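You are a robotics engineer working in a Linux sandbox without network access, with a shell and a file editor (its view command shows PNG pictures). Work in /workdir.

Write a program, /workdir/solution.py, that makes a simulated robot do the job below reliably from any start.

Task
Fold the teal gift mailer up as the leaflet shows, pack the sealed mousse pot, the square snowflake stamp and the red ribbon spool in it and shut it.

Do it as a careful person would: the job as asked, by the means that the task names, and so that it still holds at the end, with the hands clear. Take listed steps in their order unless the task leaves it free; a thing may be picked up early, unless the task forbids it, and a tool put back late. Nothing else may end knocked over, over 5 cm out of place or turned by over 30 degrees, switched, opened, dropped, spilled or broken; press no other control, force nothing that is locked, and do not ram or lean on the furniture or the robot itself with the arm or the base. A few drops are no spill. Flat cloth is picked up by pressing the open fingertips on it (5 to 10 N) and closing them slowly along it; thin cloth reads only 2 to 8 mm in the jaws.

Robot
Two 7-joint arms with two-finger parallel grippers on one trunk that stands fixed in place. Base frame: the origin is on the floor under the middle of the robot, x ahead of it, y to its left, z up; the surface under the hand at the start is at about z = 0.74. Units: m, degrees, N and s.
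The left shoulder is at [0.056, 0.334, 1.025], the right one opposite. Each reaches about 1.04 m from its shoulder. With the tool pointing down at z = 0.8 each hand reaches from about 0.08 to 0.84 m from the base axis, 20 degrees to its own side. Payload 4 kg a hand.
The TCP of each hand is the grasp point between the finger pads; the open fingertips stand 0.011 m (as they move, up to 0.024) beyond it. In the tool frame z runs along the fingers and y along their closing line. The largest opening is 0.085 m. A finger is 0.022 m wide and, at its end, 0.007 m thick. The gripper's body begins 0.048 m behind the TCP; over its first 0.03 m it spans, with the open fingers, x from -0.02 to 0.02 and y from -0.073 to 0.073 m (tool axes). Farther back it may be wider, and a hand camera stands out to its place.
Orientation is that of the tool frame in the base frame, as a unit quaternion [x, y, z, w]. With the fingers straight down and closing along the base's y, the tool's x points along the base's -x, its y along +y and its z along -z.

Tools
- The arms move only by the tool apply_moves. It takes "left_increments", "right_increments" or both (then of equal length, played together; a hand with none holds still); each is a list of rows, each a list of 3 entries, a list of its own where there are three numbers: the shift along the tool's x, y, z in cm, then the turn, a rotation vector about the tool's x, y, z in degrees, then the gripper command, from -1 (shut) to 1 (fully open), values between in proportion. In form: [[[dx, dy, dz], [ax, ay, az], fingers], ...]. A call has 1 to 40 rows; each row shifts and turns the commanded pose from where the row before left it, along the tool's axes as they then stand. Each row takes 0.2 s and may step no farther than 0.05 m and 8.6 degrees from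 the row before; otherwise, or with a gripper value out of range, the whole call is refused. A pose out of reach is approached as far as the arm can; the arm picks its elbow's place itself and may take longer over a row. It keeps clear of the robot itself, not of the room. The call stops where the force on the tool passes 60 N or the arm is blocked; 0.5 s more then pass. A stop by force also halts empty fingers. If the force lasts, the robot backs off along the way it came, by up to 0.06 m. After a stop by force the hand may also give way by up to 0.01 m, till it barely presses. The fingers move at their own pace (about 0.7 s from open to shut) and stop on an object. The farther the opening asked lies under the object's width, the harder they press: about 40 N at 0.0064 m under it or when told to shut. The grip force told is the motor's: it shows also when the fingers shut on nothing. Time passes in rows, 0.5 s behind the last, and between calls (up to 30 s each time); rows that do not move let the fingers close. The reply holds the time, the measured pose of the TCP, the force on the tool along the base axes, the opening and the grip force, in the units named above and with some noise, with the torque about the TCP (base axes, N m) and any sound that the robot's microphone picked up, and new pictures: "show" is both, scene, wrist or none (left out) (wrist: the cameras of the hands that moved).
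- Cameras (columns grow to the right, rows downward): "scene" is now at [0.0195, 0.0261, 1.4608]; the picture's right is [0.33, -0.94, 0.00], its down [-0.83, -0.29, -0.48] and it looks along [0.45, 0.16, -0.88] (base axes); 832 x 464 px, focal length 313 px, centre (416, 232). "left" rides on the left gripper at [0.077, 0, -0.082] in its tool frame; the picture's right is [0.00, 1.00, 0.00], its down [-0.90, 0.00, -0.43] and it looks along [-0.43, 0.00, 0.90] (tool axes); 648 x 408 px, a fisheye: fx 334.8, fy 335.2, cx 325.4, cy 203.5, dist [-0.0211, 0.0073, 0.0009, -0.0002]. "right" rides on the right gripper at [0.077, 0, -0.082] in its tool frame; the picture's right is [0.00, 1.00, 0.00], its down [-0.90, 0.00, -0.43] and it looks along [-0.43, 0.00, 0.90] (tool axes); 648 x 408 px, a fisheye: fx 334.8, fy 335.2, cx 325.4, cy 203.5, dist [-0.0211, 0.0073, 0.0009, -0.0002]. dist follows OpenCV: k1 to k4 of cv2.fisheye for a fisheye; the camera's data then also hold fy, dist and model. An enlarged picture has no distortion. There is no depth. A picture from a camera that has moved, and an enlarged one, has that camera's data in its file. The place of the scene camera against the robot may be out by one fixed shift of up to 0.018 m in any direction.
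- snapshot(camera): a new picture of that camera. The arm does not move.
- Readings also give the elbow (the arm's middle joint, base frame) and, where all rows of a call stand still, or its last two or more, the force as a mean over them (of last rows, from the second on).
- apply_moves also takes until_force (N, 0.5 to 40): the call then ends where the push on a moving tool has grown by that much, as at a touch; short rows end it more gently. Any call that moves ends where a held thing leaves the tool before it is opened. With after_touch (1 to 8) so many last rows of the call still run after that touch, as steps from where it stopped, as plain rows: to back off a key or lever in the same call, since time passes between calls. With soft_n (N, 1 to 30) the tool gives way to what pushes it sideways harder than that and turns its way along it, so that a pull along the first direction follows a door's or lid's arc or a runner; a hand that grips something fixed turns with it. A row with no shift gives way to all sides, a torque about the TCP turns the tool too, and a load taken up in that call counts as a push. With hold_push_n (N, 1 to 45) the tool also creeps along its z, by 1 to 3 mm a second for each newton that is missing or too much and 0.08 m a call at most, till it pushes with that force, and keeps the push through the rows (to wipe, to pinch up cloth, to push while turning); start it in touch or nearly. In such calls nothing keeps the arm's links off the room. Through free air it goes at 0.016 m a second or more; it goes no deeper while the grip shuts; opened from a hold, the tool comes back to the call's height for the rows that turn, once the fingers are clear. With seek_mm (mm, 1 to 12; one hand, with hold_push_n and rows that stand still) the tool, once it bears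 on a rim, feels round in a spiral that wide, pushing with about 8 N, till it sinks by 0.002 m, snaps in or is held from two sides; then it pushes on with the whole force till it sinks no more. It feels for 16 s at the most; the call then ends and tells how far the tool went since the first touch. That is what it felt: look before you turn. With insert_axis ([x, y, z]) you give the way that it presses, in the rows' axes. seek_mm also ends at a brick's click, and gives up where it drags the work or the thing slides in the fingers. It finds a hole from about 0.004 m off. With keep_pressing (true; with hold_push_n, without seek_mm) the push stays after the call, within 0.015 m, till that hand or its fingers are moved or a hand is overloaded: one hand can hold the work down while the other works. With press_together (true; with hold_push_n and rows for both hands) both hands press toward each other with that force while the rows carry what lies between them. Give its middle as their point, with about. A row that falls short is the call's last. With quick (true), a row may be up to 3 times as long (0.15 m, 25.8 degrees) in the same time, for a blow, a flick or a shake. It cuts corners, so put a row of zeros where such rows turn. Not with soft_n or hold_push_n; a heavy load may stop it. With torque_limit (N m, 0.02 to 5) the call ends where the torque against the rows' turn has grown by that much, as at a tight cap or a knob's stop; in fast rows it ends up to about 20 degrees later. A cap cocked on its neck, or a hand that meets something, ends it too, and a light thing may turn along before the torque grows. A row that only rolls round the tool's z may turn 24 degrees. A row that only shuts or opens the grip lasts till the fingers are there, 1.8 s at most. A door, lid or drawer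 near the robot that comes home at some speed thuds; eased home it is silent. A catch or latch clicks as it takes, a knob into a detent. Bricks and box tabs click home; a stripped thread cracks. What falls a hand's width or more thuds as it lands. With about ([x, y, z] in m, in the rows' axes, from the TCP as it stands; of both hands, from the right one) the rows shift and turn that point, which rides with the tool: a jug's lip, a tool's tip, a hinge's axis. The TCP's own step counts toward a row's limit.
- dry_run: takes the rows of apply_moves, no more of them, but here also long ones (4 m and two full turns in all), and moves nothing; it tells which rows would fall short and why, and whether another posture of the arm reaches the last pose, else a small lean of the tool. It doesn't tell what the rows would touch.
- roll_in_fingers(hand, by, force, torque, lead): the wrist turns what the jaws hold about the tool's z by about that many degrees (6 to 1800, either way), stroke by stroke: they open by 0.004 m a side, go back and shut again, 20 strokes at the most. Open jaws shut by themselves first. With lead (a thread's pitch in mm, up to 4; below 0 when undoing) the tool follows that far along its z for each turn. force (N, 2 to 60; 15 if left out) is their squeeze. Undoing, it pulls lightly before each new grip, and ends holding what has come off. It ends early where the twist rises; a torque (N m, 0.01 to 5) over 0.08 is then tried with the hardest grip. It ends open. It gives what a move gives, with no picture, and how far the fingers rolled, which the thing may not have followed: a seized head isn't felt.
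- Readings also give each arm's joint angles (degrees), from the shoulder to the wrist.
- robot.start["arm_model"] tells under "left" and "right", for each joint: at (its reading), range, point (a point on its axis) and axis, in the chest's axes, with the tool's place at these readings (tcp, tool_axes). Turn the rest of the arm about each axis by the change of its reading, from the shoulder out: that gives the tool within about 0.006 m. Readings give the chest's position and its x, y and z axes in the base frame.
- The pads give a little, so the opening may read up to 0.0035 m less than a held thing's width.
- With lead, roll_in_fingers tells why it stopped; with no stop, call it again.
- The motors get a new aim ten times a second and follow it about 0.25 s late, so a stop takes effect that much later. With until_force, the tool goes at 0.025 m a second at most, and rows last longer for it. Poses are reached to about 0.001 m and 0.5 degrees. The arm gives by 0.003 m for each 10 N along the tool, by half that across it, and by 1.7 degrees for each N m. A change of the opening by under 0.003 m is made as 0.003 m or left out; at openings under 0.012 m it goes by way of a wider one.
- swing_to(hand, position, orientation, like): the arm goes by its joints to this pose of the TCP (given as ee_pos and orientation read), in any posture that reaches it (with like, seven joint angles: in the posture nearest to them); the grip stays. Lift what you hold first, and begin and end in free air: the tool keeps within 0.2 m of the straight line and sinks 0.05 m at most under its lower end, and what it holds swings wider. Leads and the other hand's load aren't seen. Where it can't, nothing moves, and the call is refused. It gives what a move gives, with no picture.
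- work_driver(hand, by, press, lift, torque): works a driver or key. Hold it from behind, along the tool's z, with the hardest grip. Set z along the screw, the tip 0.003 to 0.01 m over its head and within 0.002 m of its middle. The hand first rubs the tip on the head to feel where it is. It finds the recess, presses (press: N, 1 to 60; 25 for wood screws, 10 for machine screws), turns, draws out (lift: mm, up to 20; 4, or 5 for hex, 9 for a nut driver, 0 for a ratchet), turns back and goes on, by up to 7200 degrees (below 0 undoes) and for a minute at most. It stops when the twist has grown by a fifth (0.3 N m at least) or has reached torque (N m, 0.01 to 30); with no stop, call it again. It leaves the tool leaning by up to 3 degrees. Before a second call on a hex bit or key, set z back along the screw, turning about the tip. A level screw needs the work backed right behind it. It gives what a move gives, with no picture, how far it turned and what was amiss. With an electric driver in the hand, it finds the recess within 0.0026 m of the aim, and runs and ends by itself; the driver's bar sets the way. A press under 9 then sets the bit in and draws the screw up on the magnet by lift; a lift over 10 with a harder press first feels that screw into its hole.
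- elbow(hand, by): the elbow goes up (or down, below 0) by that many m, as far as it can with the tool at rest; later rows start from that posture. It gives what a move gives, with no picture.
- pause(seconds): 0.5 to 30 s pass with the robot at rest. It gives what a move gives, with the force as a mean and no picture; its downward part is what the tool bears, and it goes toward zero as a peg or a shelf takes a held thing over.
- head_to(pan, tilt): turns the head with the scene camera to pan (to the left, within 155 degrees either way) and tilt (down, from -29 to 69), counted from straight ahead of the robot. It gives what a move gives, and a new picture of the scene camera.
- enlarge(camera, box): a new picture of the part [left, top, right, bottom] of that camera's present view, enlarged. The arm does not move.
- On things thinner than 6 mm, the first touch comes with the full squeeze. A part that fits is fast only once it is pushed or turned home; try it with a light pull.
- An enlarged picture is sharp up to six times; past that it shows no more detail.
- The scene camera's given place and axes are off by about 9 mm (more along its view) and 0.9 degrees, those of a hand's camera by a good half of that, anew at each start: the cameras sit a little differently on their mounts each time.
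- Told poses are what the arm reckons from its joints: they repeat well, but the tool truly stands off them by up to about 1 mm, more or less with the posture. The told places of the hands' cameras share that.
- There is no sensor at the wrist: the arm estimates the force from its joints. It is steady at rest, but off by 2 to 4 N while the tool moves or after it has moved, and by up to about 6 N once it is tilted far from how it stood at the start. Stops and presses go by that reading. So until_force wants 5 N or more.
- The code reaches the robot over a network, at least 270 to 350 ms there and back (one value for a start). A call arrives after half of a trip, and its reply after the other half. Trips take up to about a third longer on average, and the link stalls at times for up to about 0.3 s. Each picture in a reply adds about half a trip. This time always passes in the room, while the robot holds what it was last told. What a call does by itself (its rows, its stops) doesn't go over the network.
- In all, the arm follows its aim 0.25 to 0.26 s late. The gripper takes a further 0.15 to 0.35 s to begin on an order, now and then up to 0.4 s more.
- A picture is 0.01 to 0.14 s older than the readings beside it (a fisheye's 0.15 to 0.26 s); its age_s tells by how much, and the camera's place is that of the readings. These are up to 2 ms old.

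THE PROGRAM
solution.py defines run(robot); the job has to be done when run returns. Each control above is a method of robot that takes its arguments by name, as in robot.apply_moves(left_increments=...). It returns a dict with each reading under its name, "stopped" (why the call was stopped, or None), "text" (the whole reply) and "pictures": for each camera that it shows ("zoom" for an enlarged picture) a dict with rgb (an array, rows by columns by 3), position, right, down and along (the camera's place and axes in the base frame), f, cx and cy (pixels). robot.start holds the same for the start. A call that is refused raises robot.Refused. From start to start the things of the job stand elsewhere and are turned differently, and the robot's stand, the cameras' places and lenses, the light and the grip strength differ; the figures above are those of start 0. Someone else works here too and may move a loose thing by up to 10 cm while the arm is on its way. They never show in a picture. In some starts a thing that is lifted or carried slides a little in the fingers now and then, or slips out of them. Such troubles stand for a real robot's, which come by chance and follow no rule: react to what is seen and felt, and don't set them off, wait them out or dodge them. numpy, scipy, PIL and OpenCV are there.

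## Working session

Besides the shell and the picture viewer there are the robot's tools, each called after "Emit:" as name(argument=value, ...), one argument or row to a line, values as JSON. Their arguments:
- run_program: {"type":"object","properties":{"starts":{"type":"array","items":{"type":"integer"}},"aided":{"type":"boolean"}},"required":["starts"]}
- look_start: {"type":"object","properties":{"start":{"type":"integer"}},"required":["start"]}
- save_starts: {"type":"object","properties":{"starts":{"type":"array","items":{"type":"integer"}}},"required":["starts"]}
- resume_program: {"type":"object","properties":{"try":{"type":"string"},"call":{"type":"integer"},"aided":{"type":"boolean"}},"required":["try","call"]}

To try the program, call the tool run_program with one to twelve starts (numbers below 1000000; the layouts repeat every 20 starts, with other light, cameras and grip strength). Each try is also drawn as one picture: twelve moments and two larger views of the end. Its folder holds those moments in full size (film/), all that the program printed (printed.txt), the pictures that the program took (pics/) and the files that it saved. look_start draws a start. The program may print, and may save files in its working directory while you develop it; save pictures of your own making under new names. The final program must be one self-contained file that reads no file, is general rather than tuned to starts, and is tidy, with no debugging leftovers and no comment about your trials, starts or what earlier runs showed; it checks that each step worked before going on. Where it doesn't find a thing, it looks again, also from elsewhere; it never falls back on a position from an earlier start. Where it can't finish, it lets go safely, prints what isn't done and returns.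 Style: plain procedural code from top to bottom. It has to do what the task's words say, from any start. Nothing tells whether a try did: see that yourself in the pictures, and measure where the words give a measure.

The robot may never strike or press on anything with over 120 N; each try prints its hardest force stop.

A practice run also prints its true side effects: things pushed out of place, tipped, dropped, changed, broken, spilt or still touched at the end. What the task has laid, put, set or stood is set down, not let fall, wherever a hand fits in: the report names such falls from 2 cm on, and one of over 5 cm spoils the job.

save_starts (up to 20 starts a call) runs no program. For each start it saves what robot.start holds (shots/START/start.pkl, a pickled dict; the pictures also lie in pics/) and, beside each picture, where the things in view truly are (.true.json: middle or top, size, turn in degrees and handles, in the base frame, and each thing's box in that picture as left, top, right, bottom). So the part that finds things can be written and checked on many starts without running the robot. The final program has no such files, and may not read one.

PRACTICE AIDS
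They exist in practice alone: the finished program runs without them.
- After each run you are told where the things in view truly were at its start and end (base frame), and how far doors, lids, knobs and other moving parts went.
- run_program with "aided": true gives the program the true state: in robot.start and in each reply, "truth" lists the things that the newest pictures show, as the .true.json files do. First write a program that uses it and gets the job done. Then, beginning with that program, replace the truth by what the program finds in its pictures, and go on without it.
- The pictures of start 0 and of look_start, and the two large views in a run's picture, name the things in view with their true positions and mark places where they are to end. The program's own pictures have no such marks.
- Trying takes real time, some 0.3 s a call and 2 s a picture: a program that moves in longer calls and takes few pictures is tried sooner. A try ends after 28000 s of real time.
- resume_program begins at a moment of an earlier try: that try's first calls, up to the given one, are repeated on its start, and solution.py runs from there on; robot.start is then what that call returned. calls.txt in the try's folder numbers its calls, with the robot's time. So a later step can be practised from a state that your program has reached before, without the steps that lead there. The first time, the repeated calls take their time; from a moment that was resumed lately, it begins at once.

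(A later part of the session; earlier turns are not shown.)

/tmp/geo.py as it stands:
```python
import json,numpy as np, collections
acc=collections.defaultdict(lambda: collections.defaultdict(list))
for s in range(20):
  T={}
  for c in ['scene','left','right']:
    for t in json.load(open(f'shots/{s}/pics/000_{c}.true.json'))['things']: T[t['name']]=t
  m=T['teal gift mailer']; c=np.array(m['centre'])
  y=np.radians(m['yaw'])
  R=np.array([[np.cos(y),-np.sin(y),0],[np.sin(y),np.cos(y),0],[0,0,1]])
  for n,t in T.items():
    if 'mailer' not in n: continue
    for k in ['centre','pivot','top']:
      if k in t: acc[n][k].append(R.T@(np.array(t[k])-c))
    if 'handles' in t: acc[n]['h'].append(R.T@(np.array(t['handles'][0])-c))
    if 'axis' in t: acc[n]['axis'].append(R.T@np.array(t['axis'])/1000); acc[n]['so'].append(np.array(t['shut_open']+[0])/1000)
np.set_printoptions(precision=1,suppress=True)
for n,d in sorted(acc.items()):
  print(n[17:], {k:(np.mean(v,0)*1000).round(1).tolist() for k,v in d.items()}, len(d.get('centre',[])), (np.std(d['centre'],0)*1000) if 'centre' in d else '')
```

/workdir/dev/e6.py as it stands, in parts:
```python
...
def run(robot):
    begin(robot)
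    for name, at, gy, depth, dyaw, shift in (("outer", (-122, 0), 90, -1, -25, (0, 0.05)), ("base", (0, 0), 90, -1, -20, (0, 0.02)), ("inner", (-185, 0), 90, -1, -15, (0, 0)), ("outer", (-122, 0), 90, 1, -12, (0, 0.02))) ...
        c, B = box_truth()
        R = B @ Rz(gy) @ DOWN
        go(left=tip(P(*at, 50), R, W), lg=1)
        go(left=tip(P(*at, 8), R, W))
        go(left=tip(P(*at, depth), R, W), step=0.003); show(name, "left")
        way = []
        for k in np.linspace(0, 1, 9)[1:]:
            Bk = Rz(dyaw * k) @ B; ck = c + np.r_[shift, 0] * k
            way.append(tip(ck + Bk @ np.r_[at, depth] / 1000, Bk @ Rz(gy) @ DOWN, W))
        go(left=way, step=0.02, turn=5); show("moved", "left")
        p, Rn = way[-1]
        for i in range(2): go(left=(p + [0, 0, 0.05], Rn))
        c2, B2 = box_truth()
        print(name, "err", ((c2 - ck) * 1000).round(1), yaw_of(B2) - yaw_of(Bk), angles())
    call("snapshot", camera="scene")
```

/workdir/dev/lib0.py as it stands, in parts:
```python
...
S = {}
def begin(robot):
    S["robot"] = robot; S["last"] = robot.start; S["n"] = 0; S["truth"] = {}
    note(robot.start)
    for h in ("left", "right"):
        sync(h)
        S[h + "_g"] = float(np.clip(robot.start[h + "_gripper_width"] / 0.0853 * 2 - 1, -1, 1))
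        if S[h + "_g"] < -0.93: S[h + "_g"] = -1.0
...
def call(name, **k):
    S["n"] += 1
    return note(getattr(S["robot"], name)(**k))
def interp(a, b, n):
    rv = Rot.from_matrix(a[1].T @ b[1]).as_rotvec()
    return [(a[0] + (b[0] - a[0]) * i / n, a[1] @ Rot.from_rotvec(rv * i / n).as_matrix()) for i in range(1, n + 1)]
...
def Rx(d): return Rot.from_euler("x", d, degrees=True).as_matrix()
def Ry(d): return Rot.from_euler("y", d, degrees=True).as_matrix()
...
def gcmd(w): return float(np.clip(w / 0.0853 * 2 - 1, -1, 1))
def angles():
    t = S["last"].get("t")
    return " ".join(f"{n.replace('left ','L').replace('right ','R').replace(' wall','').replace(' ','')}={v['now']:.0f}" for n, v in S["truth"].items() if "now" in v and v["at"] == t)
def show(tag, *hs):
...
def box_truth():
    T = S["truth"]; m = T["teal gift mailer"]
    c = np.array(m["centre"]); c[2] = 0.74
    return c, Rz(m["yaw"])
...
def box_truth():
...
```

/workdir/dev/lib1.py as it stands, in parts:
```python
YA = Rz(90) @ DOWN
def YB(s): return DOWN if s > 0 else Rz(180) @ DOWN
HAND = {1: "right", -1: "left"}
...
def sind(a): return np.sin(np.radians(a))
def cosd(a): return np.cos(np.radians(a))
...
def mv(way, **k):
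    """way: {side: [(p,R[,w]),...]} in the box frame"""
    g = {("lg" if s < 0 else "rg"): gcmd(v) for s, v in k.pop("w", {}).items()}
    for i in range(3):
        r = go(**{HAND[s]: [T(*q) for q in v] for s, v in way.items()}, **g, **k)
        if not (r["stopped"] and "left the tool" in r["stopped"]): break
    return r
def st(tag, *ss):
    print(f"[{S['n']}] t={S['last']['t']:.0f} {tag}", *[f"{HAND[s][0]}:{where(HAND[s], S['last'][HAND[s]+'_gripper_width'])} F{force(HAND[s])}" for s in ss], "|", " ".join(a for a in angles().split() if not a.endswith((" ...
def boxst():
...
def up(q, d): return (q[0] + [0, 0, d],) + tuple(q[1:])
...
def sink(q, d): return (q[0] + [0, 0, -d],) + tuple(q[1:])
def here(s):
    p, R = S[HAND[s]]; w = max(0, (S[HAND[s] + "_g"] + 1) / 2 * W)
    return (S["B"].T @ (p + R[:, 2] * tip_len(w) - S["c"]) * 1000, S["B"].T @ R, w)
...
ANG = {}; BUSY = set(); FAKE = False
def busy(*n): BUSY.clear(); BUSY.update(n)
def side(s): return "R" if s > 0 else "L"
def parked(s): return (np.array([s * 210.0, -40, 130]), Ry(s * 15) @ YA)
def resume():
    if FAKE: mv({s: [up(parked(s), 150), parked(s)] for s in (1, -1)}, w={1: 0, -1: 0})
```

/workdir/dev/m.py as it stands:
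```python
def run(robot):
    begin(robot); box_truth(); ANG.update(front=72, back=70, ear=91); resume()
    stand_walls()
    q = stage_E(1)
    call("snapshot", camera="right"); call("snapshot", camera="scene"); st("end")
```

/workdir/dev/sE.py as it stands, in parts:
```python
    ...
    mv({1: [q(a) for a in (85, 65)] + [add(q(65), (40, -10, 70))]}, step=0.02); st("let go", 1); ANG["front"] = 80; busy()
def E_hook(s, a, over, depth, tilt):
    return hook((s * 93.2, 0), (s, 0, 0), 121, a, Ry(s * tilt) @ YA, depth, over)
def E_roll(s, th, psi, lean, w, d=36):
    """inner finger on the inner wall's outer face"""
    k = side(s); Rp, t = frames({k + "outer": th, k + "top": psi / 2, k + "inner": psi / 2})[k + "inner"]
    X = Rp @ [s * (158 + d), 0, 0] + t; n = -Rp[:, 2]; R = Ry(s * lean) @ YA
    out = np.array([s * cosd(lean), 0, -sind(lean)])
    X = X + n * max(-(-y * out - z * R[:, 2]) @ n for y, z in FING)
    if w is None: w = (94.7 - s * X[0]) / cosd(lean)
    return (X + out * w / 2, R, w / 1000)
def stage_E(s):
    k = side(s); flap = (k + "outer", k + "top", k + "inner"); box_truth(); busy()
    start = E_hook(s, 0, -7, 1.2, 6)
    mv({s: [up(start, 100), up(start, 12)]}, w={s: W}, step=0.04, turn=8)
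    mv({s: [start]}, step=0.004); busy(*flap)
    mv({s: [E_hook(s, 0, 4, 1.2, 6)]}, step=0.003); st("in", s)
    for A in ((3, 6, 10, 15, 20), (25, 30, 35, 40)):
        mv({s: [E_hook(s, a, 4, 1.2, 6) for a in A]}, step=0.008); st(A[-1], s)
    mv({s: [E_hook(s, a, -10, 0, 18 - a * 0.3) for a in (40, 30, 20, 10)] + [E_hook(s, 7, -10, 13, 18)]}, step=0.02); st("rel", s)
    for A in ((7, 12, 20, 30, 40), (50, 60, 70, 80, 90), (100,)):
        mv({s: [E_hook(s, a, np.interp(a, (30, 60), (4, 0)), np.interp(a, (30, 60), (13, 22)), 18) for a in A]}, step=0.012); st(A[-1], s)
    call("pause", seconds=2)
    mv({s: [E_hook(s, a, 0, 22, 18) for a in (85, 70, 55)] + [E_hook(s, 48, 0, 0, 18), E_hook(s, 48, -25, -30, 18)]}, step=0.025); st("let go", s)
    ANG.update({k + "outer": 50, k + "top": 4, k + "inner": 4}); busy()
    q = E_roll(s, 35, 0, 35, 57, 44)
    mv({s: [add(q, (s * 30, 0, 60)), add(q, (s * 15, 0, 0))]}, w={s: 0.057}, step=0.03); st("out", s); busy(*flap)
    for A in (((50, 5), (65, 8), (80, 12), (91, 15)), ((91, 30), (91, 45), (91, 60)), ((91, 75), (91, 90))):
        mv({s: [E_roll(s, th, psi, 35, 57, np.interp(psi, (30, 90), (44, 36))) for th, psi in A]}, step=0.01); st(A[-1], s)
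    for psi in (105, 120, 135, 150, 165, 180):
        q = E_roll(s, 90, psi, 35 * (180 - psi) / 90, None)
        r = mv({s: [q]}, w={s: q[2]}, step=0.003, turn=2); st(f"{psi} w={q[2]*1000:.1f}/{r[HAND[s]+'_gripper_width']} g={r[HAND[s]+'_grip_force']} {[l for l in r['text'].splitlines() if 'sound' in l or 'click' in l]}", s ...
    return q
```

```bash
cd /workdir; cat dev/geo.py; cat dev/chk.py; cat dev/cam.py; ls runs; nproc; free -g
```

```text
"""offline clearance checker; everything in mm, box frame"""
import numpy as np, cv2
from scipy.spatial.transform import Rotation as Rot
from scipy.spatial import cKDTree
from scipy.ndimage import distance_transform_edt, map_coordinates
def Rz(d): return Rot.from_euler("z", d, degrees=True).as_matrix()
def Rx(d): return Rot.from_euler("x", d, degrees=True).as_matrix()
def Ry(d): return Rot.from_euler("y", d, degrees=True).as_matrix()
DOWN = np.diag([-1.0, 1.0, -1.0])
def mir(p, sx=1, sy=1): return [(x * sx, y * sy) for x, y in p]
def sym(p): return p + mir(p[::-1], -1)
EAR = [(90, 59.6), (139, 59.6), (142.5, 63.6), (142.5, 96), (118.5, 110), (90, 111.5)]
WING = [(82, 117), (88, 118), (100, 125), (112, 136), (121, 149), (128, 163), (132, 180), (132, 199), (82, 217)]
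PAN = {"base": (None, None, None, sym([(93.2, -56.5), (93.2, 56.5)])),
       "front": ("base", (0, -56.5), (0, -1), sym([(91, -56.5), (91, -115.2), (10.5, -115.2), (7.4, -107.8), (0.1, -104.7)])),
       "back": ("base", (0, 56.5), (0, 1), sym([(91, 56.5), (91, 114.6)])),
       "lid": ("back", (0, 114.6), (0, 1), sym([(82.2, 114.6), (82.2, 224)])),
       "tuck": ("lid", (0, 224), (0, 1), sym([(77, 224), (77, 252.4), (75.3, 260.8), (70.6, 268), (63.4, 272.7), (55, 274.4)]))}
for s, n in ((1, "R"), (-1, "L")):
    PAN[n + "fear"] = ("front", (90 * s, 0), (s, 0), mir(EAR, s, -1))
    PAN[n + "bear"] = ("back", (90 * s, 0), (s, 0), mir(EAR, s, 1))
    PAN[n + "outer"] = ("base", (93.2 * s, 0), (s, 0), mir([(93.2, -57.6), (151.2, -57.6), (151.2, 57.6), (93.2, 57.6)], s))
    PAN[n + "top"] = (n + "outer", (151.2 * s, 0), (s, 0), mir([(151.2, -53.4), (158, -53.4), (158, 53.4), (151.2, 53.4)], s))
    PAN[n + "inner"] = (n + "top", (158 * s, 0), (s, 0), mir([(158, -53.4), (214.2, -50.6), (214.2, -40), (217.4, -39), (217.4, -20), (214.2, -19), (214.2, 19), (217.4, 20), (217.4, 39), (214.2, 40), (214.2, 50.6), (158, 53.4)], s))
    PAN[n + "wing"] = ("lid", (82 * s, 0), (s, 0), mir(WING, s))
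def frames(ang):
    F = {}
    for n, (par, h, d, _) in PAN.items():
        if par is None: F[n] = (np.eye(3), np.zeros(3)); continue
        a = ang.get(n, ang.get(n[1:], ang.get(n[2:], 0)))
        h = np.r_[h, 1.25]; R = Rot.from_rotvec(np.cross(np.r_[d, 0], [0, 0, 1]) * np.radians(a)).as_matrix()
        F[n] = (F[par][0] @ R, F[par][0] @ (h - R @ h) + F[par][1])
    return F
def pt(ang, n, x, y, z=1.25): R, t = frames(ang)[n]; return R @ [x, y, z] + t
SDF = {}
for n, v in PAN.items():
    im = np.zeros((1400, 1400), np.uint8); cv2.fillPoly(im, [np.round((np.array(v[3]) + 350) * 2).astype(np.int32)], 1)
    SDF[n] = (distance_transform_edt(1 - im) / 2).astype(np.float32)
def boxpts(x0, x1, y0, y1, z0, z1, d=3):
    g = [np.linspace(a, b, int(np.ceil(abs(b - a) / d)) + 1) for a, b in ((x0, x1), (y0, y1), (z0, z1))]
    X = np.stack(np.meshgrid(*g, indexing="ij"), -1); m = np.ones(X.shape[:3], bool); m[1:-1, 1:-1, 1:-1] = False
    return X[m]
def link(a, b, r, hx):
    a, b = np.array(a), np.array(b); L = np.linalg.norm(b - a); u = (b - a) / L; v = np.array([-u[1], u[0]])
    q = boxpts(-hx, hx, -r, r, 0, L); out = [np.c_[q[:, 0], a + q[:, 1:2] * v + q[:, 2:3] * u]]
    for c in (a, b):
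        for t in np.arange(0, 6.28, 0.5): out.append(np.array([[x, c[0] + r * np.cos(t), c[1] + r * np.sin(t)] for x in np.linspace(-hx, hx, 9)]))
    return np.vstack(out)
_G = {}
def gripper(w):
    """points by part, origin at the middle of the finger tips, tool axes"""
    w = round(w)
    if w in _G: return _G[w]
    ly = 37 - (85.3 - w) / 2; L = np.array([ly, np.sqrt(57.5 ** 2 - ly * ly)]); A = np.array([13.2, 60.9]); K = A + L; tipz = K[1] + 44.5
    t = np.arctan2(37, 44) - np.arctan2(L[0], L[1]); D = np.array([30.6, 54.9])
    C = D + np.array([[np.cos(t), -np.sin(t)], [np.sin(t), np.cos(t)]]) @ [31.5, -3.76]; Fo = K + [18, -6.5]
    pad = np.vstack([boxpts(-11, 11, w / 2, w / 2 + 6.5, tipz - 37.5, tipz, 1.5)])
    fol = np.vstack([boxpts(-11, 11, w / 2 + 6.5, w / 2 + 13, tipz - 38, tipz - 7, 2), link(K, Fo, 6, 14), link(K + [0, 10], Fo, 4, 13)])
    kn = np.vstack([link(A, K, 6, 19.5), link(Fo, C, 6, 8), link(D, C, 6, 12)])
    th = np.linspace(0, 6.28, 70); cyl = np.array([[38 * np.cos(a), 38 * np.sin(a), z] for a in th for z in np.arange(-10, 42, 3)] + [[46 * np.cos(a), 46 * np.sin(a), z] for a in th for z in np.arange(-200, -10, 5)])
    body = np.vstack([cyl, boxpts(-22, 22, -42, 42, 35, 62), boxpts(-20, 20, -20, 20, 60, 73), boxpts(-56, -34, -17, 17, 12.5, 54.5)])
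    cam = np.vstack([boxpts(62, 92, -20, 20, 27.5, 62.5), boxpts(38, 80, -45, 45, -37.5, 2.5), boxpts(36, 70, -15, 15, 0, 30)])
    two = lambda p: np.vstack([p, p * [1, -1, 1]])
    _G[w] = {k: v - [0, 0, tipz] for k, v in dict(padP=pad, padM=pad * [1, -1, 1], fol=two(fol), knuckle=two(kn), body=body, cam=cam).items()}
    return _G[w]
def clear(ang, p, R, w, lim=8, skip=()):
    F = frames(ang); out = {}
    for part, q in gripper(w).items():
        X = q @ R.T + p
        if X[:, 2].min() < lim and not part.startswith("pad"): out[part + "/table"] = X[:, 2].min()
        for n, (Rp, t) in F.items():
            if n in skip: continue
            Y = (X - t) @ Rp; dz = np.abs(Y[:, 2] - 1.25) - 1.25; m = dz < lim
            if not m.any(): continue
            d2 = map_coordinates(SDF[n], [(Y[m, 1] + 350) * 2, (Y[m, 0] + 350) * 2], order=1, mode="nearest")
            d = np.where(d2 > 0, np.hypot(d2, np.maximum(dz[m], 0)), dz[m]).min()
            if d < lim: out[part + "/" + n] = d
    return {k: round(float(v), 1) for k, v in out.items()}
def between(a, b):
    A = np.vstack(list(gripper(a[2]).values())) @ a[1].T + a[0]; B = np.vstack(list(gripper(b[2]).values())) @ b[1].T + b[0]
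    return round(float(cKDTree(A[::2]).query(B[::2])[0].min()), 1)
def draw(ang, hands, views=((0, 0), (90, 0), (0, 90), (30, 30)), sc=1.1, size=460):
    F = frames(ang); ims = []
    for az, el in views:
        V = Rx(el - 90) @ Rz(-az); im = np.full((size, size, 3), 255, np.uint8)
        pr = lambda X: np.round(np.c_[size / 2 + sc * (X @ V.T)[:, 0], size * 0.8 - sc * (X @ V.T)[:, 1] - (size * 0.2 if el > 60 else 0)]).astype(np.int32)
        for (p, R, w), col in zip(hands, ((200, 120, 120), (120, 120, 220))):
            for u, v in pr(np.vstack(list(gripper(w).values())) @ R.T + p):
                if 0 <= u < size and 0 <= v < size: im[v, u] = col
        for n, v in PAN.items():
            X = np.c_[v[3], np.full(len(v[3]), 1.25)] @ F[n][0].T + F[n][1]; cv2.polylines(im, [pr(X)], True, (0, 110, 0), 1, cv2.LINE_AA)
        ims.append(im)
    return np.hstack(ims)
if __name__ == "__main__":
    a = dict(front=84, back=140)
    h = (np.array([-130, -25, 2.5]), Ry(-40) @ DOWN, 0); h2 = (np.array([30, 20, 40]), Rx(-30) @ Rz(-90) @ DOWN, 0)
    print(clear(a, *h), clear(a, *h2), between(h, h2)); cv2.imwrite("/tmp/g.png", draw(a, [h, h2]))
import geo, cv2, numpy as np
for f in ("lib0.py", "lib1.py", "sA.py", "sB.py", "sC.py", "sD.py", "sE.py", "sF.py", "sG.py", "sH.py"):
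    try: src = open(f).read()
    except FileNotFoundError: continue
    exec(src)
def mm(q): return (np.array(q[0], float), q[1], (q[2] * 1000 if len(q) > 2 else 0))
def rep(tag, ang, *qs, lim=6):
    print(tag, *[geo.clear(ang, *mm(q), lim=lim) for q in qs], geo.between(mm(qs[0]), mm(qs[1])) if len(qs) > 1 else "")
def pic(ang, *qs, name="/tmp/g.png"): cv2.imwrite(name, geo.draw(ang, [mm(q) for q in qs]))
import json, numpy as np, cv2
from PIL import Image
def load(path):
    d=json.load(open(path.replace('.png','.json'))); d={k:(np.array(v) if isinstance(v,list) else v) for k,v in d.items()}
    d['rgb']=np.array(Image.open(path).convert('RGB')); return d
def project(c,P):
    q=np.asarray(P,float)-c['position']; x=q@c['right']; y=q@c['down']; z=q@c['along']
    if c.get('model')=='fisheye':
        r=np.hypot(x,y)+1e-12; t=np.arctan2(r,z); k=c['dist']; td=t*(1+k[0]*t**2+k[1]*t**4+k[2]*t**6+k[3]*t**8)
        return np.stack([c['cx']+c['f']*td*x/r, c['cy']+c['fy']*td*y/r],-1)
    return np.stack([c['cx']+c['f']*x/z, c['cy']+c['f']*y/z],-1)
def rect(c,o,B,xr,yr,res,z=0.0):
    xs=np.arange(xr[0],xr[1],res); ys=np.arange(yr[1],yr[0],-res)
    X,Y=np.meshgrid(xs,ys); P=o+np.stack([X,Y,np.full_like(X,z)],-1)@B.T
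    uv=project(c,P).astype(np.float32)-0.5
    return cv2.remap(c['rgb'],uv[...,0],uv[...,1],cv2.INTER_CUBIC)
002_start0
003_start7
004_start7
005_start7
006_start7
007_start7
008_start7
009_start7
010_start7
011_start7
012_start7
013_start7
014_start7
015_start7
016_start1
017_start7
018_start7
019_start7
020_start7
021_start7
022_start7
023_start7
024_start7
025_start7
026_start7
027_start7
028_start7
2
               total        used        free      shared  buff/cache   available
Mem:               3           0           3           0           0           3
Swap:              0           0           0
```

```bash
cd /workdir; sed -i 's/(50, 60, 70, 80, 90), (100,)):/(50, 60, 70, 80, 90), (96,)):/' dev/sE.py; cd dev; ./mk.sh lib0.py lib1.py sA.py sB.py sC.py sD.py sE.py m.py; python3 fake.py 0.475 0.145
```

```text
!! call 28 line 297 (3 rows): {'right padM/Rfear': (1, 2.9), 'right padM/Rbear': (1, 2.9)}
!! call 29 line 297 (3 rows): {'right padM/Rfear': (1, 3.0), 'right padM/Rbear': (1, 3.0), 'right padP/Rfear': (2, 2.9), 'right padP/Rbear': (2, 2.9)}
calls 31 time 63
```

View /workdir/runs/028_start7/film.png

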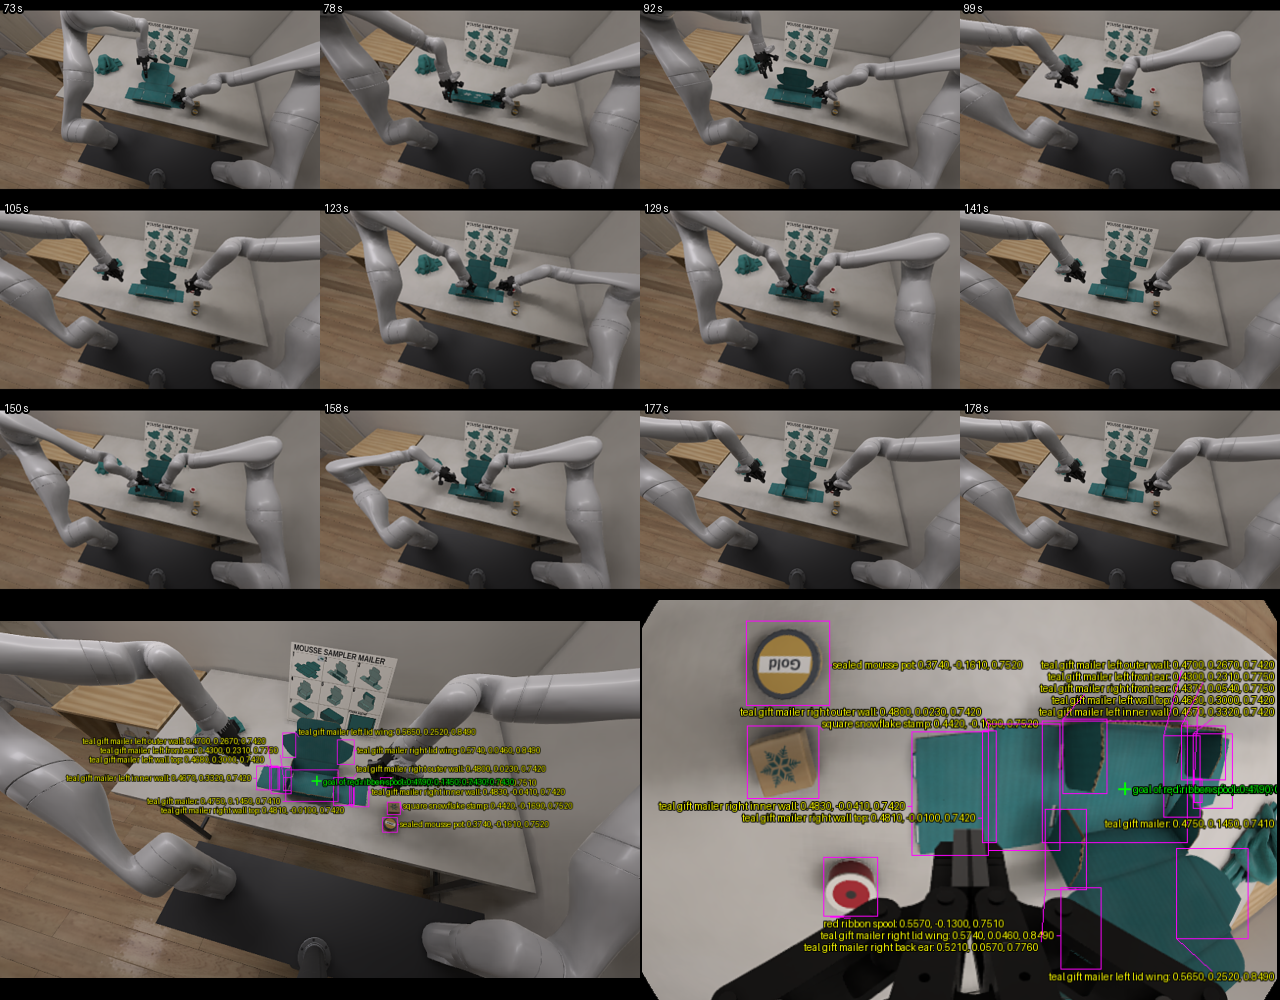

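Emit:
resume_program(
  try="runs/028_start7",
  call=59,
  aided=true,
)

```text
start 7: the program ran to its end; ended at 240 s after 30 calls; force stops 0; side effects: sampler is still touched; picture: runs/029_start7/film.png
truly, at the start (base frame, m): teal gift mailer middle [0.424, 0.186, 0.741], turned -78.0 degrees; sealed mousse pot middle [0.374, -0.161, 0.752], turned -96.0 degrees; teal gift mailer inside top [0.428, 0.187, 0.743], turned -78.0 degrees; square snowflake stamp middle [0.442, -0.169, 0.752], turned -80.0 degrees; red ribbon spool middle [0.557, -0.13, 0.751], turned -77.0 degrees; teal gift mailer left lid wing middle [0.569, 0.323, 0.741], turned to 0.0 degrees (shut 90.0, open 0.0); teal gift mailer left back ear middle [0.482, 0.316, 0.741], turned to 0.0 degrees (shut 90.0, open 0.0); teal gift mailer lid middle [0.59, 0.222, 0.741], turned to -0.0 degrees (shut 90.0, open 0.0); teal gift mailer back wall middle [0.508, 0.204, 0.741], turned to -0.0 degrees (shut 90.0, open 0.0); teal gift mailer left outer wall middle [0.398, 0.306, 0.741], turned to -0.0 degrees (shut 90.0, open 0.0); teal gift mailer tuck flap middle [0.668, 0.239, 0.741], turned to -0.0 degrees (shut 90.0, open 0.0); teal gift mailer left wall top middle [0.391, 0.337, 0.741], turned to 0.0 degrees (shut 90.0, open 0.0); teal gift mailer left inner wall middle [0.385, 0.368, 0.741], turned to 0.0 degrees (shut 90.0, open 0.0); teal gift mailer right lid wing middle [0.612, 0.121, 0.741], turned to 0.0 degrees (shut 90.0, open 0.0); teal gift mailer right back ear middle [0.531, 0.092, 0.741], turned to 0.0 degrees (shut 90.0, open 0.0); teal gift mailer left front ear middle [0.318, 0.28, 0.741], turned to -0.0 degrees (shut 90.0, open 0.0)
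truly, at the end (base frame, m): teal gift mailer middle [0.478, 0.144, 0.741], turned -87.0 degrees; sealed mousse pot middle [0.374, -0.161, 0.752], turned -96.0 degrees; teal gift mailer inside top [0.482, 0.144, 0.743], turned -87.0 degrees; square snowflake stamp middle [0.442, -0.169, 0.752], turned -80.0 degrees; red ribbon spool middle [0.557, -0.13, 0.751], turned -77.0 degrees; teal gift mailer right back ear middle [0.52, 0.056, 0.773], turned to 90.0 degrees (shut 90.0, open 0.0); teal gift mailer right front ear middle [0.446, 0.052, 0.773], turned to 90.7 degrees (shut 90.0, open 0.0); teal gift mailer right outer wall middle [0.484, 0.021, 0.742], turned to 0.6 degrees (shut 90.0, open 0.0); teal gift mailer left front ear middle [0.437, 0.229, 0.773], turned to 95.3 degrees (shut 90.0, open 0.0); teal gift mailer front wall middle [0.417, 0.141, 0.77], turned to 80.9 degrees (shut 90.0, open 0.0); teal gift mailer back wall middle [0.54, 0.147, 0.77], turned to 79.4 degrees (shut 90.0, open 0.0); teal gift mailer left back ear middle [0.511, 0.235, 0.773], turned to 90.8 degrees (shut 90.0, open 0.0); teal gift mailer right wall top middle [0.486, -0.011, 0.742], turned to -0.7 degrees (shut 90.0, open 0.0); teal gift mailer left outer wall middle [0.472, 0.266, 0.742], turned to 0.1 degrees (shut 90.0, open 0.0); teal gift mailer right lid wing middle [0.557, 0.045, 0.854], turned to 9.3 degrees (shut 90.0, open 0.0); teal gift mailer right inner wall middle [0.487, -0.043, 0.742], turned to -0.4 degrees (shut 90.0, open 0.0)
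truly, parts that move: teal gift mailer left lid wing turns from 90 (shut) to 0 (open) degrees: 0 at the start, 0 to 1.5 on the way, 1.4 at the end; teal gift mailer left back ear turns from 90 (shut) to 0 (open) degrees: 0 at the start, -1 to 155.5 on the way, 90.8 at the end; teal gift mailer lid turns from 90 (shut) to 0 (open) degrees: -0 at the start, -0 to 1.3 on the way, 0.4 at the end; teal gift mailer back wall turns from 90 (shut) to 0 (open) degrees: -0 at the start, -0 to 91.9 on the way, 79.4 at the end; teal gift mailer left outer wall turns from 90 (shut) to 0 (open) degrees: -0 at the start, -0 to 0.1 on the way, 0.1 at the end; teal gift mailer tuck flap turns from 90 (shut) to 0 (open) degrees: -0 at the start, -0 to 0.2 on the way, 0.2 at the end; teal gift mailer left wall top turns from 90 (shut) to 0 (open) degrees: 0 at the start, 0 to 0.2 on the way, 0.2 at the end; teal gift mailer left inner wall turns from 90 (shut) to 0 (open) degrees: 0 at the start, 0 to 0 on the way, -0 at the end
.5  78.5] F[ 1.3 -0.4  0.1] | Rwalltop=-1 Rfrontear=91 Lfrontear=95 Rlidwing=9 Router=1 Rbackear=90 Lbackear=91 back=79 front=81
[13] t=209 rel r:[178.9   0.5  15.9] F[1.8 0.4 1.6] | Rwalltop=-1 Rfrontear=91 Lfrontear=95 Router=1 Rbackear=90 Lbackear=91 back=79 front=81
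[14] t=212 40 r:[138.6   0.4  73.9] F[0.5 0.1 0.4] | Rwalltop=-1 Rfrontear=91 Lfrontear=95 Rlidwing=9 Router=1 Rbackear=90 Lbackear=91 back=79 front=81
[15] t=214 90 r:[ 53.8   0.9 111.8] F[ 1.7 -0.5  0.3] | Rfrontear=91 Lfrontear=95 Rlidwing=9 Rbackear=90 Lbackear=91 back=79 front=81
[16] t=215 96 r:[ 43.4   0.3 111.3] F[1.7 0.6 0.9] | Rfrontear=91 Lfrontear=95 Rlidwing=9 Rbackear=90 Lbackear=91 back=79 front=81
[18] t=221 let go r:[165.2  -0.  144.3] F[-0.9  0.6 -0.5] | Rfrontear=91 Lfrontear=95 Rlidwing=9 Llidwing=1 Rbackear=90 Lbackear=91 back=79 front=81
[19] t=223 out r:[229.5  -0.1  34.1] F[2.3 2.1 1.1] | Rwalltop=-1 Rfrontear=91 Lfrontear=95 Rbackear=90 Lbackear=91 back=79 front=81
[20] t=227 (91, 15) r:[105.9   0.7  91.6] F[1.1 1.3 1.3] | Rwalltop=-1 Rfrontear=91 Lfrontear=95 Rlidwing=9 Router=1 Rbackear=90 Lbackear=91 back=79 front=81
[21] t=229 (91, 60) r:[77.5  1.  67.6] F[ 0.7 -0.2  2.9] | Rwalltop=-1 Rfrontear=91 Lfrontear=95 Rlidwing=9 Router=1 Rbackear=90 Lbackear=91 back=79 front=81
[22] t=230 (91, 90) r:[74.3  0.4 47.1] F[0.4 1.2 2.4] | Rwalltop=-1 Rfrontear=91 Lfrontear=95 Rlidwing=9 Router=1 Rbackear=90 Lbackear=91 back=79 front=81
[23] t=232 105 w=48.1/0.048 g=0.1 [] r:[73.8  0.6 42.1] F[0.1 0.2 1.3] | Rwalltop=-1 Rfrontear=91 Lfrontear=95 Rlidwing=9 Router=1 Rbackear=90 Lbackear=91 back=79 front=81
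[24] t=234 120 w=42.7/0.0428 g=0.0 [] r:[74.7  0.2 36.2] F[0.5 1.3 0.6] | Rwalltop=-1 Rfrontear=91 Lfrontear=95 Rlidwing=9 Router=1 Rbackear=90 Lbackear=91 back=79 front=81
[25] t=235 135 w=35.8/0.036 g=0.1 [] r:[77.2  0.9 31.6] F[0.3 1.  0.2] | Rwalltop=-1 Rfrontear=91 Lfrontear=95 Rlidwing=9 Router=1 Rbackear=90 Lbackear=91 back=79 front=81
[26] t=236 150 w=27.7/0.028 g=0.0 [] r:[81.7  0.7 26.5] F[ 0.2  0.5 -0.1] | Rwalltop=-1 Rfrontear=91 Lfrontear=95 Rlidwing=9 Router=1 Rbackear=90 Lbackear=91 back=79 front=81
[27] t=238 165 w=18.9/0.0188 g=0.0 [] r:[85.7  0.2 23.8] F[-0.1  0.6  1.2] | Rwalltop=-1 Rfrontear=91 Lfrontear=95 Rlidwing=9 Router=1 Rbackear=90 Lbackear=91 back=79 front=81
[28] t=239 180 w=9.6/0.01 g=0.0 [] r:[90.   0.2 21.8] F[-0.2  0.6  0.1] | Rwalltop=-1 Rfrontear=91 Lfrontear=95 Rlidwing=9 Router=1 Rbackear=90 Lbackear=91 back=79 front=81
[30] t=239 end |
```

```bash
cd /workdir; head -c 3000 runs/029_start7/printed.txt; tail -32 runs/029_start7/calls.txt | cut -c1-150 | head -16
```

```text
[3] t=185 back r:[104.4  49.3 130.5] F[ 1.   6.8 -0.6] | Lfrontear=95 Rlidwing=27 Llidwing=1 Rbackear=90 Lbackear=91 back=92 front=72
[4] t=188 let go r:[192.2 115.1 117.3] F[-0.8 -0.6  0.8] | Rfrontear=91 Lfrontear=95 Rlidwing=9 Llidwing=1 Rbackear=90 Lbackear=91 back=80 front=72
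[6] t=194 front r:[ 50.5 -63.8  45.6] F[ 0.3 -5.4 -1.3] | Rfrontear=91 Lfrontear=95 Llidwing=1 Rbackear=90 Lbackear=91 back=80 front=92
[7] t=196 let go r:[ 89.8 -98.6 104.3] F[-0.6  1.  -0.1] | Rfrontear=91 Lfrontear=95 Llidwing=1 Rbackear=90 Lbackear=91 back=79 front=81
[10] t=202 in r:[170.9   1.4   4.3] F[ 6.7 -1.   5.7] | Rfrontear=91 Lfrontear=95 Rbackear=90 Lbackear=91 back=79 front=81
[11] t=204 20 r:[163.9   0.8  41.5] F[ 3.7 -0.8 -0.7] | Rinner=8 Rwalltop=8 Rfrontear=91 Lfrontear=95 Rlidwing=9 Router=10 Rbackear=90 Lbackear=91 back=79 front=81
[12] t=207 40 r:[140.8   0.5  78.5] F[ 1.3 -0.4  0.1] | Rwalltop=-1 Rfrontear=91 Lfrontear=95 Rlidwing=9 Router=1 Rbackear=90 Lbackear=91 back=79 front=81
[13] t=209 rel r:[178.9   0.5  15.9] F[1.8 0.4 1.6] | Rwalltop=-1 Rfrontear=91 Lfrontear=95 Router=1 Rbackear=90 Lbackear=91 back=79 front=81
[14] t=212 40 r:[138.6   0.4  73.9] F[0.5 0.1 0.4] | Rwalltop=-1 Rfrontear=91 Lfrontear=95 Rlidwing=9 Router=1 Rbackear=90 Lbackear=91 back=79 front=81
[15] t=214 90 r:[ 53.8   0.9 111.8] F[ 1.7 -0.5  0.3] | Rfrontear=91 Lfrontear=95 Rlidwing=9 Rbackear=90 Lbackear=91 back=79 front=81
[16] t=215 96 r:[ 43.4   0.3 111.3] F[1.7 0.6 0.9] | Rfrontear=91 Lfrontear=95 Rlidwing=9 Rbackear=90 Lbackear=91 back=79 front=81
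[18] t=221 let go r:[165.2  -0.  144.3] F[-0.9  0.6 -0.5] | Rfrontear=91 Lfrontear=95 Rlidwing=9 Llidwing=1 Rbackear=90 Lbackear=91 back=79 front=81
[19] t=223 out r:[229.5  -0.1  34.1] F[2.3 2.1 1.1] | Rwalltop=-1 Rfrontear=91 Lfrontear=95 Rbackear=90 Lbackear=91 back=79 front=81
[20] t=227 (91, 15) r:[105.9   0.7  91.6] F[1.1 1.3 1.3] | Rwalltop=-1 Rfrontear=91 Lfrontear=95 Rlidwing=9 Router=1 Rbackear=90 Lbackear=91 back=79 front=81
[21] t=229 (91, 60) r:[77.5  1.  67.6] F[ 0.7 -0.2  2.9] | Rwalltop=-1 Rfrontear=91 Lfrontear=95 Rlidwing=9 Router=1 Rbackear=90 Lbackear=91 back=79 front=81
[22] t=230 (91, 90) r:[74.3  0.4 47.1] F[0.4 1.2 2.4] | Rwalltop=-1 Rfrontear=91 Lfrontear=95 Rlidwing=9 Router=1 Rbackear=90 Lbackear=91 back=79 front=81
[23] t=232 105 w=48.1/0.048 g=0.1 [] r:[73.8  0.6 42.1] F[0.1 0.2 1.3] | Rwalltop=-1 Rfrontear=91 Lfrontear=95 Rlidwing=9 Router=1 Rbackear=90 Lbackear=91 back=79 front=81
[24] t=234 120 w=42.7/0.0428 g=0.0 [] r:[74.7  0.2 36.2] F[0.5 1.3 0.6] | Rwalltop=-1 Rfrontear=91 Lfrontear=95 Rlidwing=9 Router=1 Rbackear=90 Lbackear=91 back=79 front=81
[25] t=235 135 w=35.8/0.036 g=0.1 [] r:[77.2  0.9 31.6] F[0.3 1.  0.2] | Rwalltop=-1 Rfrontear=91 Lfrontear=95 Rlidwing=9 Router=1 Rbackear=90 Lbackear=91 back=79 front=81
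[26] t=236 150 w=27.7/0.028 g=0.0 [] r:[81.7  0.7 26.5] F[ 0.2  0.5 -0.1] | Rwalltop=-1 Rfrontear=91 Lfrontear=95 Rlidwing=9 Router=1 Rbackear=90 Lbackear=91 back=79 front=8158 177.0 s apply_moves
59 177.2 s snapshot
60 181.0 s apply_moves
61 182.4 s apply_moves
62 184.8 s apply_moves
63 187.7 s apply_moves
64 191.3 s apply_moves
65 193.5 s apply_moves
66 196.4 s apply_moves
67 198.6 s apply_moves
68 200.2 s apply_moves
69 201.8 s apply_moves
70 204.2 s apply_moves
71 206.8 s apply_moves
72 209.0 s apply_moves
73 211.5 s apply_moves
```

```bash
cd /workdir
cd dev; python3 - <<'E'
s=open('sE.py').read()
i=s.index("def E_hook"); j=s.index("def E_roll"); k=s.index("def stage_E")
new=s[:i]+s[j:k]+'''def turned(q, R, about):
    about = np.array(about, float)
    return (about + R @ (q[0] - about), R @ q[1]) + tuple(q[2:])
def E_pinch(s, a, w, out=0):
    R = Ry(s * 22) @ YB(s)
    q = (np.array([s * 40.0, -56.5, 28]) - R[:, 2] * out, R, w)
    return turned(q, Rx(90 - a), (0, -56.5, 1.25))
def E_under(s, a, back=0, lean=40):
    rad = lambda t: np.array([s * cosd(t), 0, sind(t)])
    X = np.array([s * 93.2, 0, 0]) + 122 * rad(a) - 20 * rad(max(a, 90 - lean)) + [s * back, 0, 0]
    R = Ry(s * lean) @ YA
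    return (X + 13 * rad(-lean) + 7 * R[:, 2], R, 0)
def sounds(r): return [l for l in r['text'].splitlines() if 'sound' in l or 'click' in l]
def stage_E(s):
    k = side(s); flap = (k + "outer", k + "top", k + "inner"); box_truth(); busy(); a0 = ANG["front"]
    start = E_under(s, 15, 25)
    mv({-s: [E_pinch(-s, a0, 0.03, 110), E_pinch(-s, a0, 0.03, 50)], s: [up(start, 100), up(start, 40)]}, w={s: 0, -s: 0.03}, step=0.04, turn=8)
    mv({-s: [E_pinch(-s, a0, 0.03)], s: [start]}, step=0.015); busy("front")
    mv({-s: [E_pinch(-s, a0, 0)]}, w={-s: 0}); st("pinch", -s)
    hold = E_pinch(-s, 90, 0); busy("front", *flap)
    mv({-s: [up(turned(E_pinch(-s, a0, 0), Ry(-s * 4), hold[0]), 12)]}, step=0.006); st("raised", -s)
    mv({s: [E_under(s, 15)]}, step=0.01); st("under", s)
    mv({-s: [sink(hold, 3)]}, step=0.006); st("down", s, -s); ANG["front"] = 90
    for A in ((20, 30, 40), (50, 60, 70)):
        mv({s: [E_under(s, a) for a in A]}, step=0.012); st(A[-1], s, -s)
    mv({s: [E_roll(s, 65, 8, 35, 57, 44)]}, w={s: 0.057}, step=0.01); st("open", s)
    for A in (((80, 12), (91, 15)), ((91, 30), (91, 45), (91, 60)), ((91, 75), (91, 90))):
        mv({s: [E_roll(s, th, psi, 35, 57, np.interp(psi, (30, 90), (44, 36))) for th, psi in A]}, step=0.01); st(A[-1], s)
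    for psi in (105, 120, 135, 150, 165, 180):
        q = E_roll(s, 90, psi, 35 * (180 - psi) / 90, None)
        r = mv({s: [q]}, w={s: q[2]}, step=0.003, turn=2); st(f"{psi} w={q[2]*1000:.1f}/{r[HAND[s]+'_gripper_width']} g={r[HAND[s]+'_grip_force']} {sounds(r)}", s)
    return q
'''
open('sE.py','w').write(new)
open('m.py','w').write('''def run(robot):
    begin(robot); box_truth(); ANG.update(front=81, back=79, ear=91); resume()
    mv({-1: [up(here(-1), 100), parked(-1)], 1: [parked(1)]})
    q = stage_E(1)
    call("snapshot", camera="right"); call("snapshot", camera="scene"); st("end")
''')
s=open('lib0.py').read()
s=s.replace('''def angles():
    t = S["last"].get("t")
    return " ".join(f"{n.replace('left ','L').replace('right ','R').replace(' wall','').replace(' ','')}={v['now']:.0f}" for n, v in S["truth"].items() if "now" in v and v["at"] == t)''','''SHORT = dict(zip(("left ", "right ", "front ear", "back ear", "outer wall", "inner wall", "wall top", "lid wing", "front wall", "back wall", "tuck flap"), ("L", "R", "fe", "be", "o", "i", "t", "w", "F", "B", "T")))
def angles():
    t = S["last"].get("t"); out = []
    for n, v in sorted(S["truth"].items()):
        if "now" in v and v["at"] == t:
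            for a, b in SHORT.items(): n = n.replace(a, b)
            if abs(v["now"] - S.get("was" + n, 0)) > 1.5: out.append(f"{n}={v['now']:.0f}"); S["was" + n] = v["now"]
    return " ".join(out)''')
open('lib0.py','w').write(s)
s=open('lib1.py').read()
s=s.replace('''" ".join(a for a in angles().split() if not a.endswith(("=0", "=-0"))))''','angles())')
open('lib1.py','w').write(s)
E
./mk.sh lib0.py lib1.py sA.py sB.py sC.py sD.py sE.py m.py; python3 fake.py 0.475 0.145
```

```text
!! call 19 line 310 (3 rows): {'right padM/Rfear': (1, 2.8), 'right padM/Rbear': (1, 2.9)}
!! call 20 line 310 (3 rows): {'right padM/Rfear': (1, 2.9), 'right padM/Rbear': (1, 3.0), 'right padP/Rfear': (2, 2.9), 'right padP/Rbear': (2, 2.9)}
calls 22 time 37
```

Emit:
resume_program(
  try="runs/029_start7",
  call=66,
  aided=true,
)

```text
start 7: the program ran to its end; ended at 235 s after 23 calls; force stops 0; side effects: sampler front is still touched; sampler right side is still touched; sampler right inner is still touched; picture: runs/030_start7/film.png
truly, at the start (base frame, m): teal gift mailer middle [0.424, 0.186, 0.741], turned -78.0 degrees; sealed mousse pot middle [0.374, -0.161, 0.752], turned -96.0 degrees; teal gift mailer inside top [0.428, 0.187, 0.743], turned -78.0 degrees; square snowflake stamp middle [0.442, -0.169, 0.752], turned -80.0 degrees; red ribbon spool middle [0.557, -0.13, 0.751], turned -77.0 degrees; teal gift mailer left lid wing middle [0.569, 0.323, 0.741], turned to 0.0 degrees (shut 90.0, open 0.0); teal gift mailer left back ear middle [0.482, 0.316, 0.741], turned to 0.0 degrees (shut 90.0, open 0.0); teal gift mailer lid middle [0.59, 0.222, 0.741], turned to -0.0 degrees (shut 90.0, open 0.0); teal gift mailer back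 wall middle [0.508, 0.204, 0.741], turned to -0.0 degrees (shut 90.0, open 0.0); teal gift mailer left outer wall middle [0.398, 0.306, 0.741], turned to -0.0 degrees (shut 90.0, open 0.0); teal gift mailer tuck flap middle [0.668, 0.239, 0.741], turned to -0.0 degrees (shut 90.0, open 0.0); teal gift mailer left wall top middle [0.391, 0.337, 0.741], turned to 0.0 degrees (shut 90.0, open 0.0); teal gift mailer left inner wall middle [0.385, 0.368, 0.741], turned to 0.0 degrees (shut 90.0, open 0.0); teal gift mailer right lid wing middle [0.612, 0.121, 0.741], turned to 0.0 degrees (shut 90.0, open 0.0); teal gift mailer right back ear middle [0.531, 0.092, 0.741], turned to 0.0 degrees (shut 90.0, open 0.0); teal gift mailer left front ear middle [0.318, 0.28, 0.741], turned to -0.0 degrees (shut 90.0, open 0.0)
truly, at the end (base frame, m): teal gift mailer middle [0.478, 0.144, 0.742], turned -87.0 degrees; sealed mousse pot middle [0.374, -0.161, 0.752], turned -96.0 degrees; teal gift mailer inside top [0.482, 0.144, 0.743], turned -87.0 degrees; square snowflake stamp middle [0.442, -0.169, 0.752], turned -80.0 degrees; red ribbon spool middle [0.557, -0.13, 0.751], turned -77.0 degrees; teal gift mailer right wall top middle [0.482, 0.054, 0.801], turned to 60.3 degrees (shut 90.0, open 0.0); teal gift mailer right inner wall middle [0.482, 0.057, 0.774], turned to 119.0 degrees (shut 90.0, open 0.0); teal gift mailer right outer wall middle [0.483, 0.051, 0.771], turned to 90.4 degrees (shut 90.0, open 0.0); teal gift mailer right front ear middle [0.451, 0.052, 0.769], turned to 90.0 degrees (shut 90.0, open 0.0); teal gift mailer right back ear middle [0.518, 0.056, 0.773], turned to 90.0 degrees (shut 90.0, open 0.0); teal gift mailer left front ear middle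 [0.441, 0.23, 0.769], turned to 95.3 degrees (shut 90.0, open 0.0); teal gift mailer front wall middle [0.421, 0.141, 0.77], turned to 89.9 degrees (shut 90.0, open 0.0); teal gift mailer right lid wing middle [0.553, 0.045, 0.855], turned to 9.3 degrees (shut 90.0, open 0.0); teal gift mailer left back ear middle [0.509, 0.235, 0.773], turned to 90.7 degrees (shut 90.0, open 0.0); teal gift mailer left outer wall middle [0.471, 0.266, 0.742], turned to 0.8 degrees (shut 90.0, open 0.0); teal gift mailer back wall middle [0.539, 0.147, 0.77], turned to 81.1 degrees (shut 90.0, open 0.0)
truly, parts that move: teal gift mailer left lid wing turns from 90 (shut) to 0 (open) degrees: 0 at the start, 0 to 1.4 on the way, 1.4 at the end; teal gift mailer left back ear turns from 90 (shut) to 0 (open) degrees: 0 at the start, 0 to 90.8 on the way, 90.7 at the end; teal gift mailer lid turns from 90 (shut) to 0 (open) degrees: -0 at the start, -0 to 0.4 on the way, 0.4 at the end; teal gift mailer back wall turns from 90 (shut) to 0 (open) degrees: -0 at the start, -0 to 91.9 on the way, 81.1 at the end; teal gift mailer left outer wall turns from 90 (shut) to 0 (open) degrees: -0 at the start, -0 to 2.9 on the way, 0.8 at the end; teal gift mailer tuck flap turns from 90 (shut) to 0 (open) degrees: -0 at the start, -0 to 0.2 on the way, 0.2 at the end; teal gift mailer left wall top turns from 90 (shut) to 0 (open) degrees: 0 at the start, 0 to 0.4 on the way, 0.4 at the end; teal gift mailer left inner wall turns from 90 (shut) to 0 (open) degrees: 0 at the start, 0 to 0.2 on the way, 0.2 at the end
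  SHORT [1] left by 10mm 0deg F=1 q=[-63.8, 53.5, -82.3, 112.4, 44.8, 61.4, 141.5]
[4] t=206 pinch l:[-40.5 -60.   26.9] F[-0.8 -1.3 -0.8] | B=79 F=81 Lbe=91 Lfe=95 Rfe=91
[5] t=207 raised l:[-40.8 -60.5  39. ] F[-1.5 -0.1 -1.6] | F=77 Lo=3
[6] t=209 under r:[203.7   0.1   2.4] F[ 6.1 -0.2  4.5] | Rbe=90 Ro=3
[7] t=210 down r:[203.2  -0.    2.5] F[4.8 0.4 4.1] l:[-40.1 -56.5  27.2] F[-2.7 -2.8  8.9] | F=90 Lo=1 Ri=4 Ro=10 Rt=5
[8] t=212 40 r:[178.1  -0.3  49. ] F[ 1.9  0.3 -0.9] l:[-40.1 -56.1  27.2] F[-2.4 -1.4  7.1] | Ri=9 Rw=9 Ro=31 Rt=10
[9] t=214 70 r:[132.6  -0.8  81.5] F[2.4 1.  0.1] l:[-40.1 -55.9  27.1] F[-2.4 -1.1  7.1] | Ri=6 Ro=65 Rt=6
[10] t=216 open r:[166.8  -1.4  82.1] F[0.2 1.3 0.5] | 
[11] t=218 (91, 15) r:[105.2  -1.3  92.2] F[2.3 0.5 1.5] | Ri=8 Ro=90 Rt=9
[12] t=220 (91, 60) r:[76.8 -1.5 68.6] F[0.6 0.6 3.9] | Rbe=93 Ri=14 Rt=46
[13] t=222 (91, 90) r:[73.3 -0.8 48.4] F[0.5 1.4 4.8] | Ri=19 Rt=68
[14] t=223 105 w=48.1/0.0472 g=1.8 [] r:[73.2 -1.  43.9] F[2.2 1.4 4.8] | Rbe=97 Ri=28 Rt=72
  stopped: stopped in row 3 (right hand): the held thing left the tool; the comma
[16] t=226 120 w=42.7/0.0436 g=0.9 [] r:[75.2 -0.2 37.6] F[ 1.  -0.7  3.6] | Rbe=94 Ri=48 Rt=69
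[17] t=228 135 w=35.8/0.0344 g=1.1 [] r:[77.9  0.6 32.8] F[0.9 0.6 3.9] | Rbe=90 Ri=68 Ro=88 Rt=67
[18] t=229 150 w=27.7/0.0264 g=2.2 [] r:[81.4  1.  29.2] F[-0.1  0.6  4.4] | Ri=86 Rt=64
  stopped: stopped in row 3 (right hand): the held thing left the tool; the comma
[20] t=232 165 w=18.9/0.0196 g=2.6 [] r:[85.5  0.4 25. ] F[0.5 1.3 1.4] | Ri=105 Rt=59
[21] t=234 180 w=9.6/0.012 g=11.6 [] r:[89.4  0.3 24.3] F[0.3 2.1 2.5] | Ri=115 Ro=90 Rt=61
[23] t=234 end |
```

```bash
cd /workdir; ls runs/030_start7/pics runs/030_start7/film; tail -5 runs/030_start7/calls.txt; python3 -c "
from PIL import Image
im=Image.open('runs/030_start7/film.png'); print(im.size); im.crop((0,600,1280,1000)).save('/tmp/a.png')"
```

```text
runs/030_start7/film:
00_177s.png
01_188s.png
02_188s.png
03_200s.png
04_200s.png
05_212s.png
06_212s.png
07_223s.png
08_223s.png
09_234s.png
10_234s.png
11_235s.png

runs/030_start7/pics:
120_right.json
120_right.png
121_scene.json
121_scene.png
85 231.2 s apply_moves
86 232.2 s apply_moves
87 233.6 s apply_moves
88 233.9 s snapshot
89 234.4 s snapshot
(1280, 1000)
```

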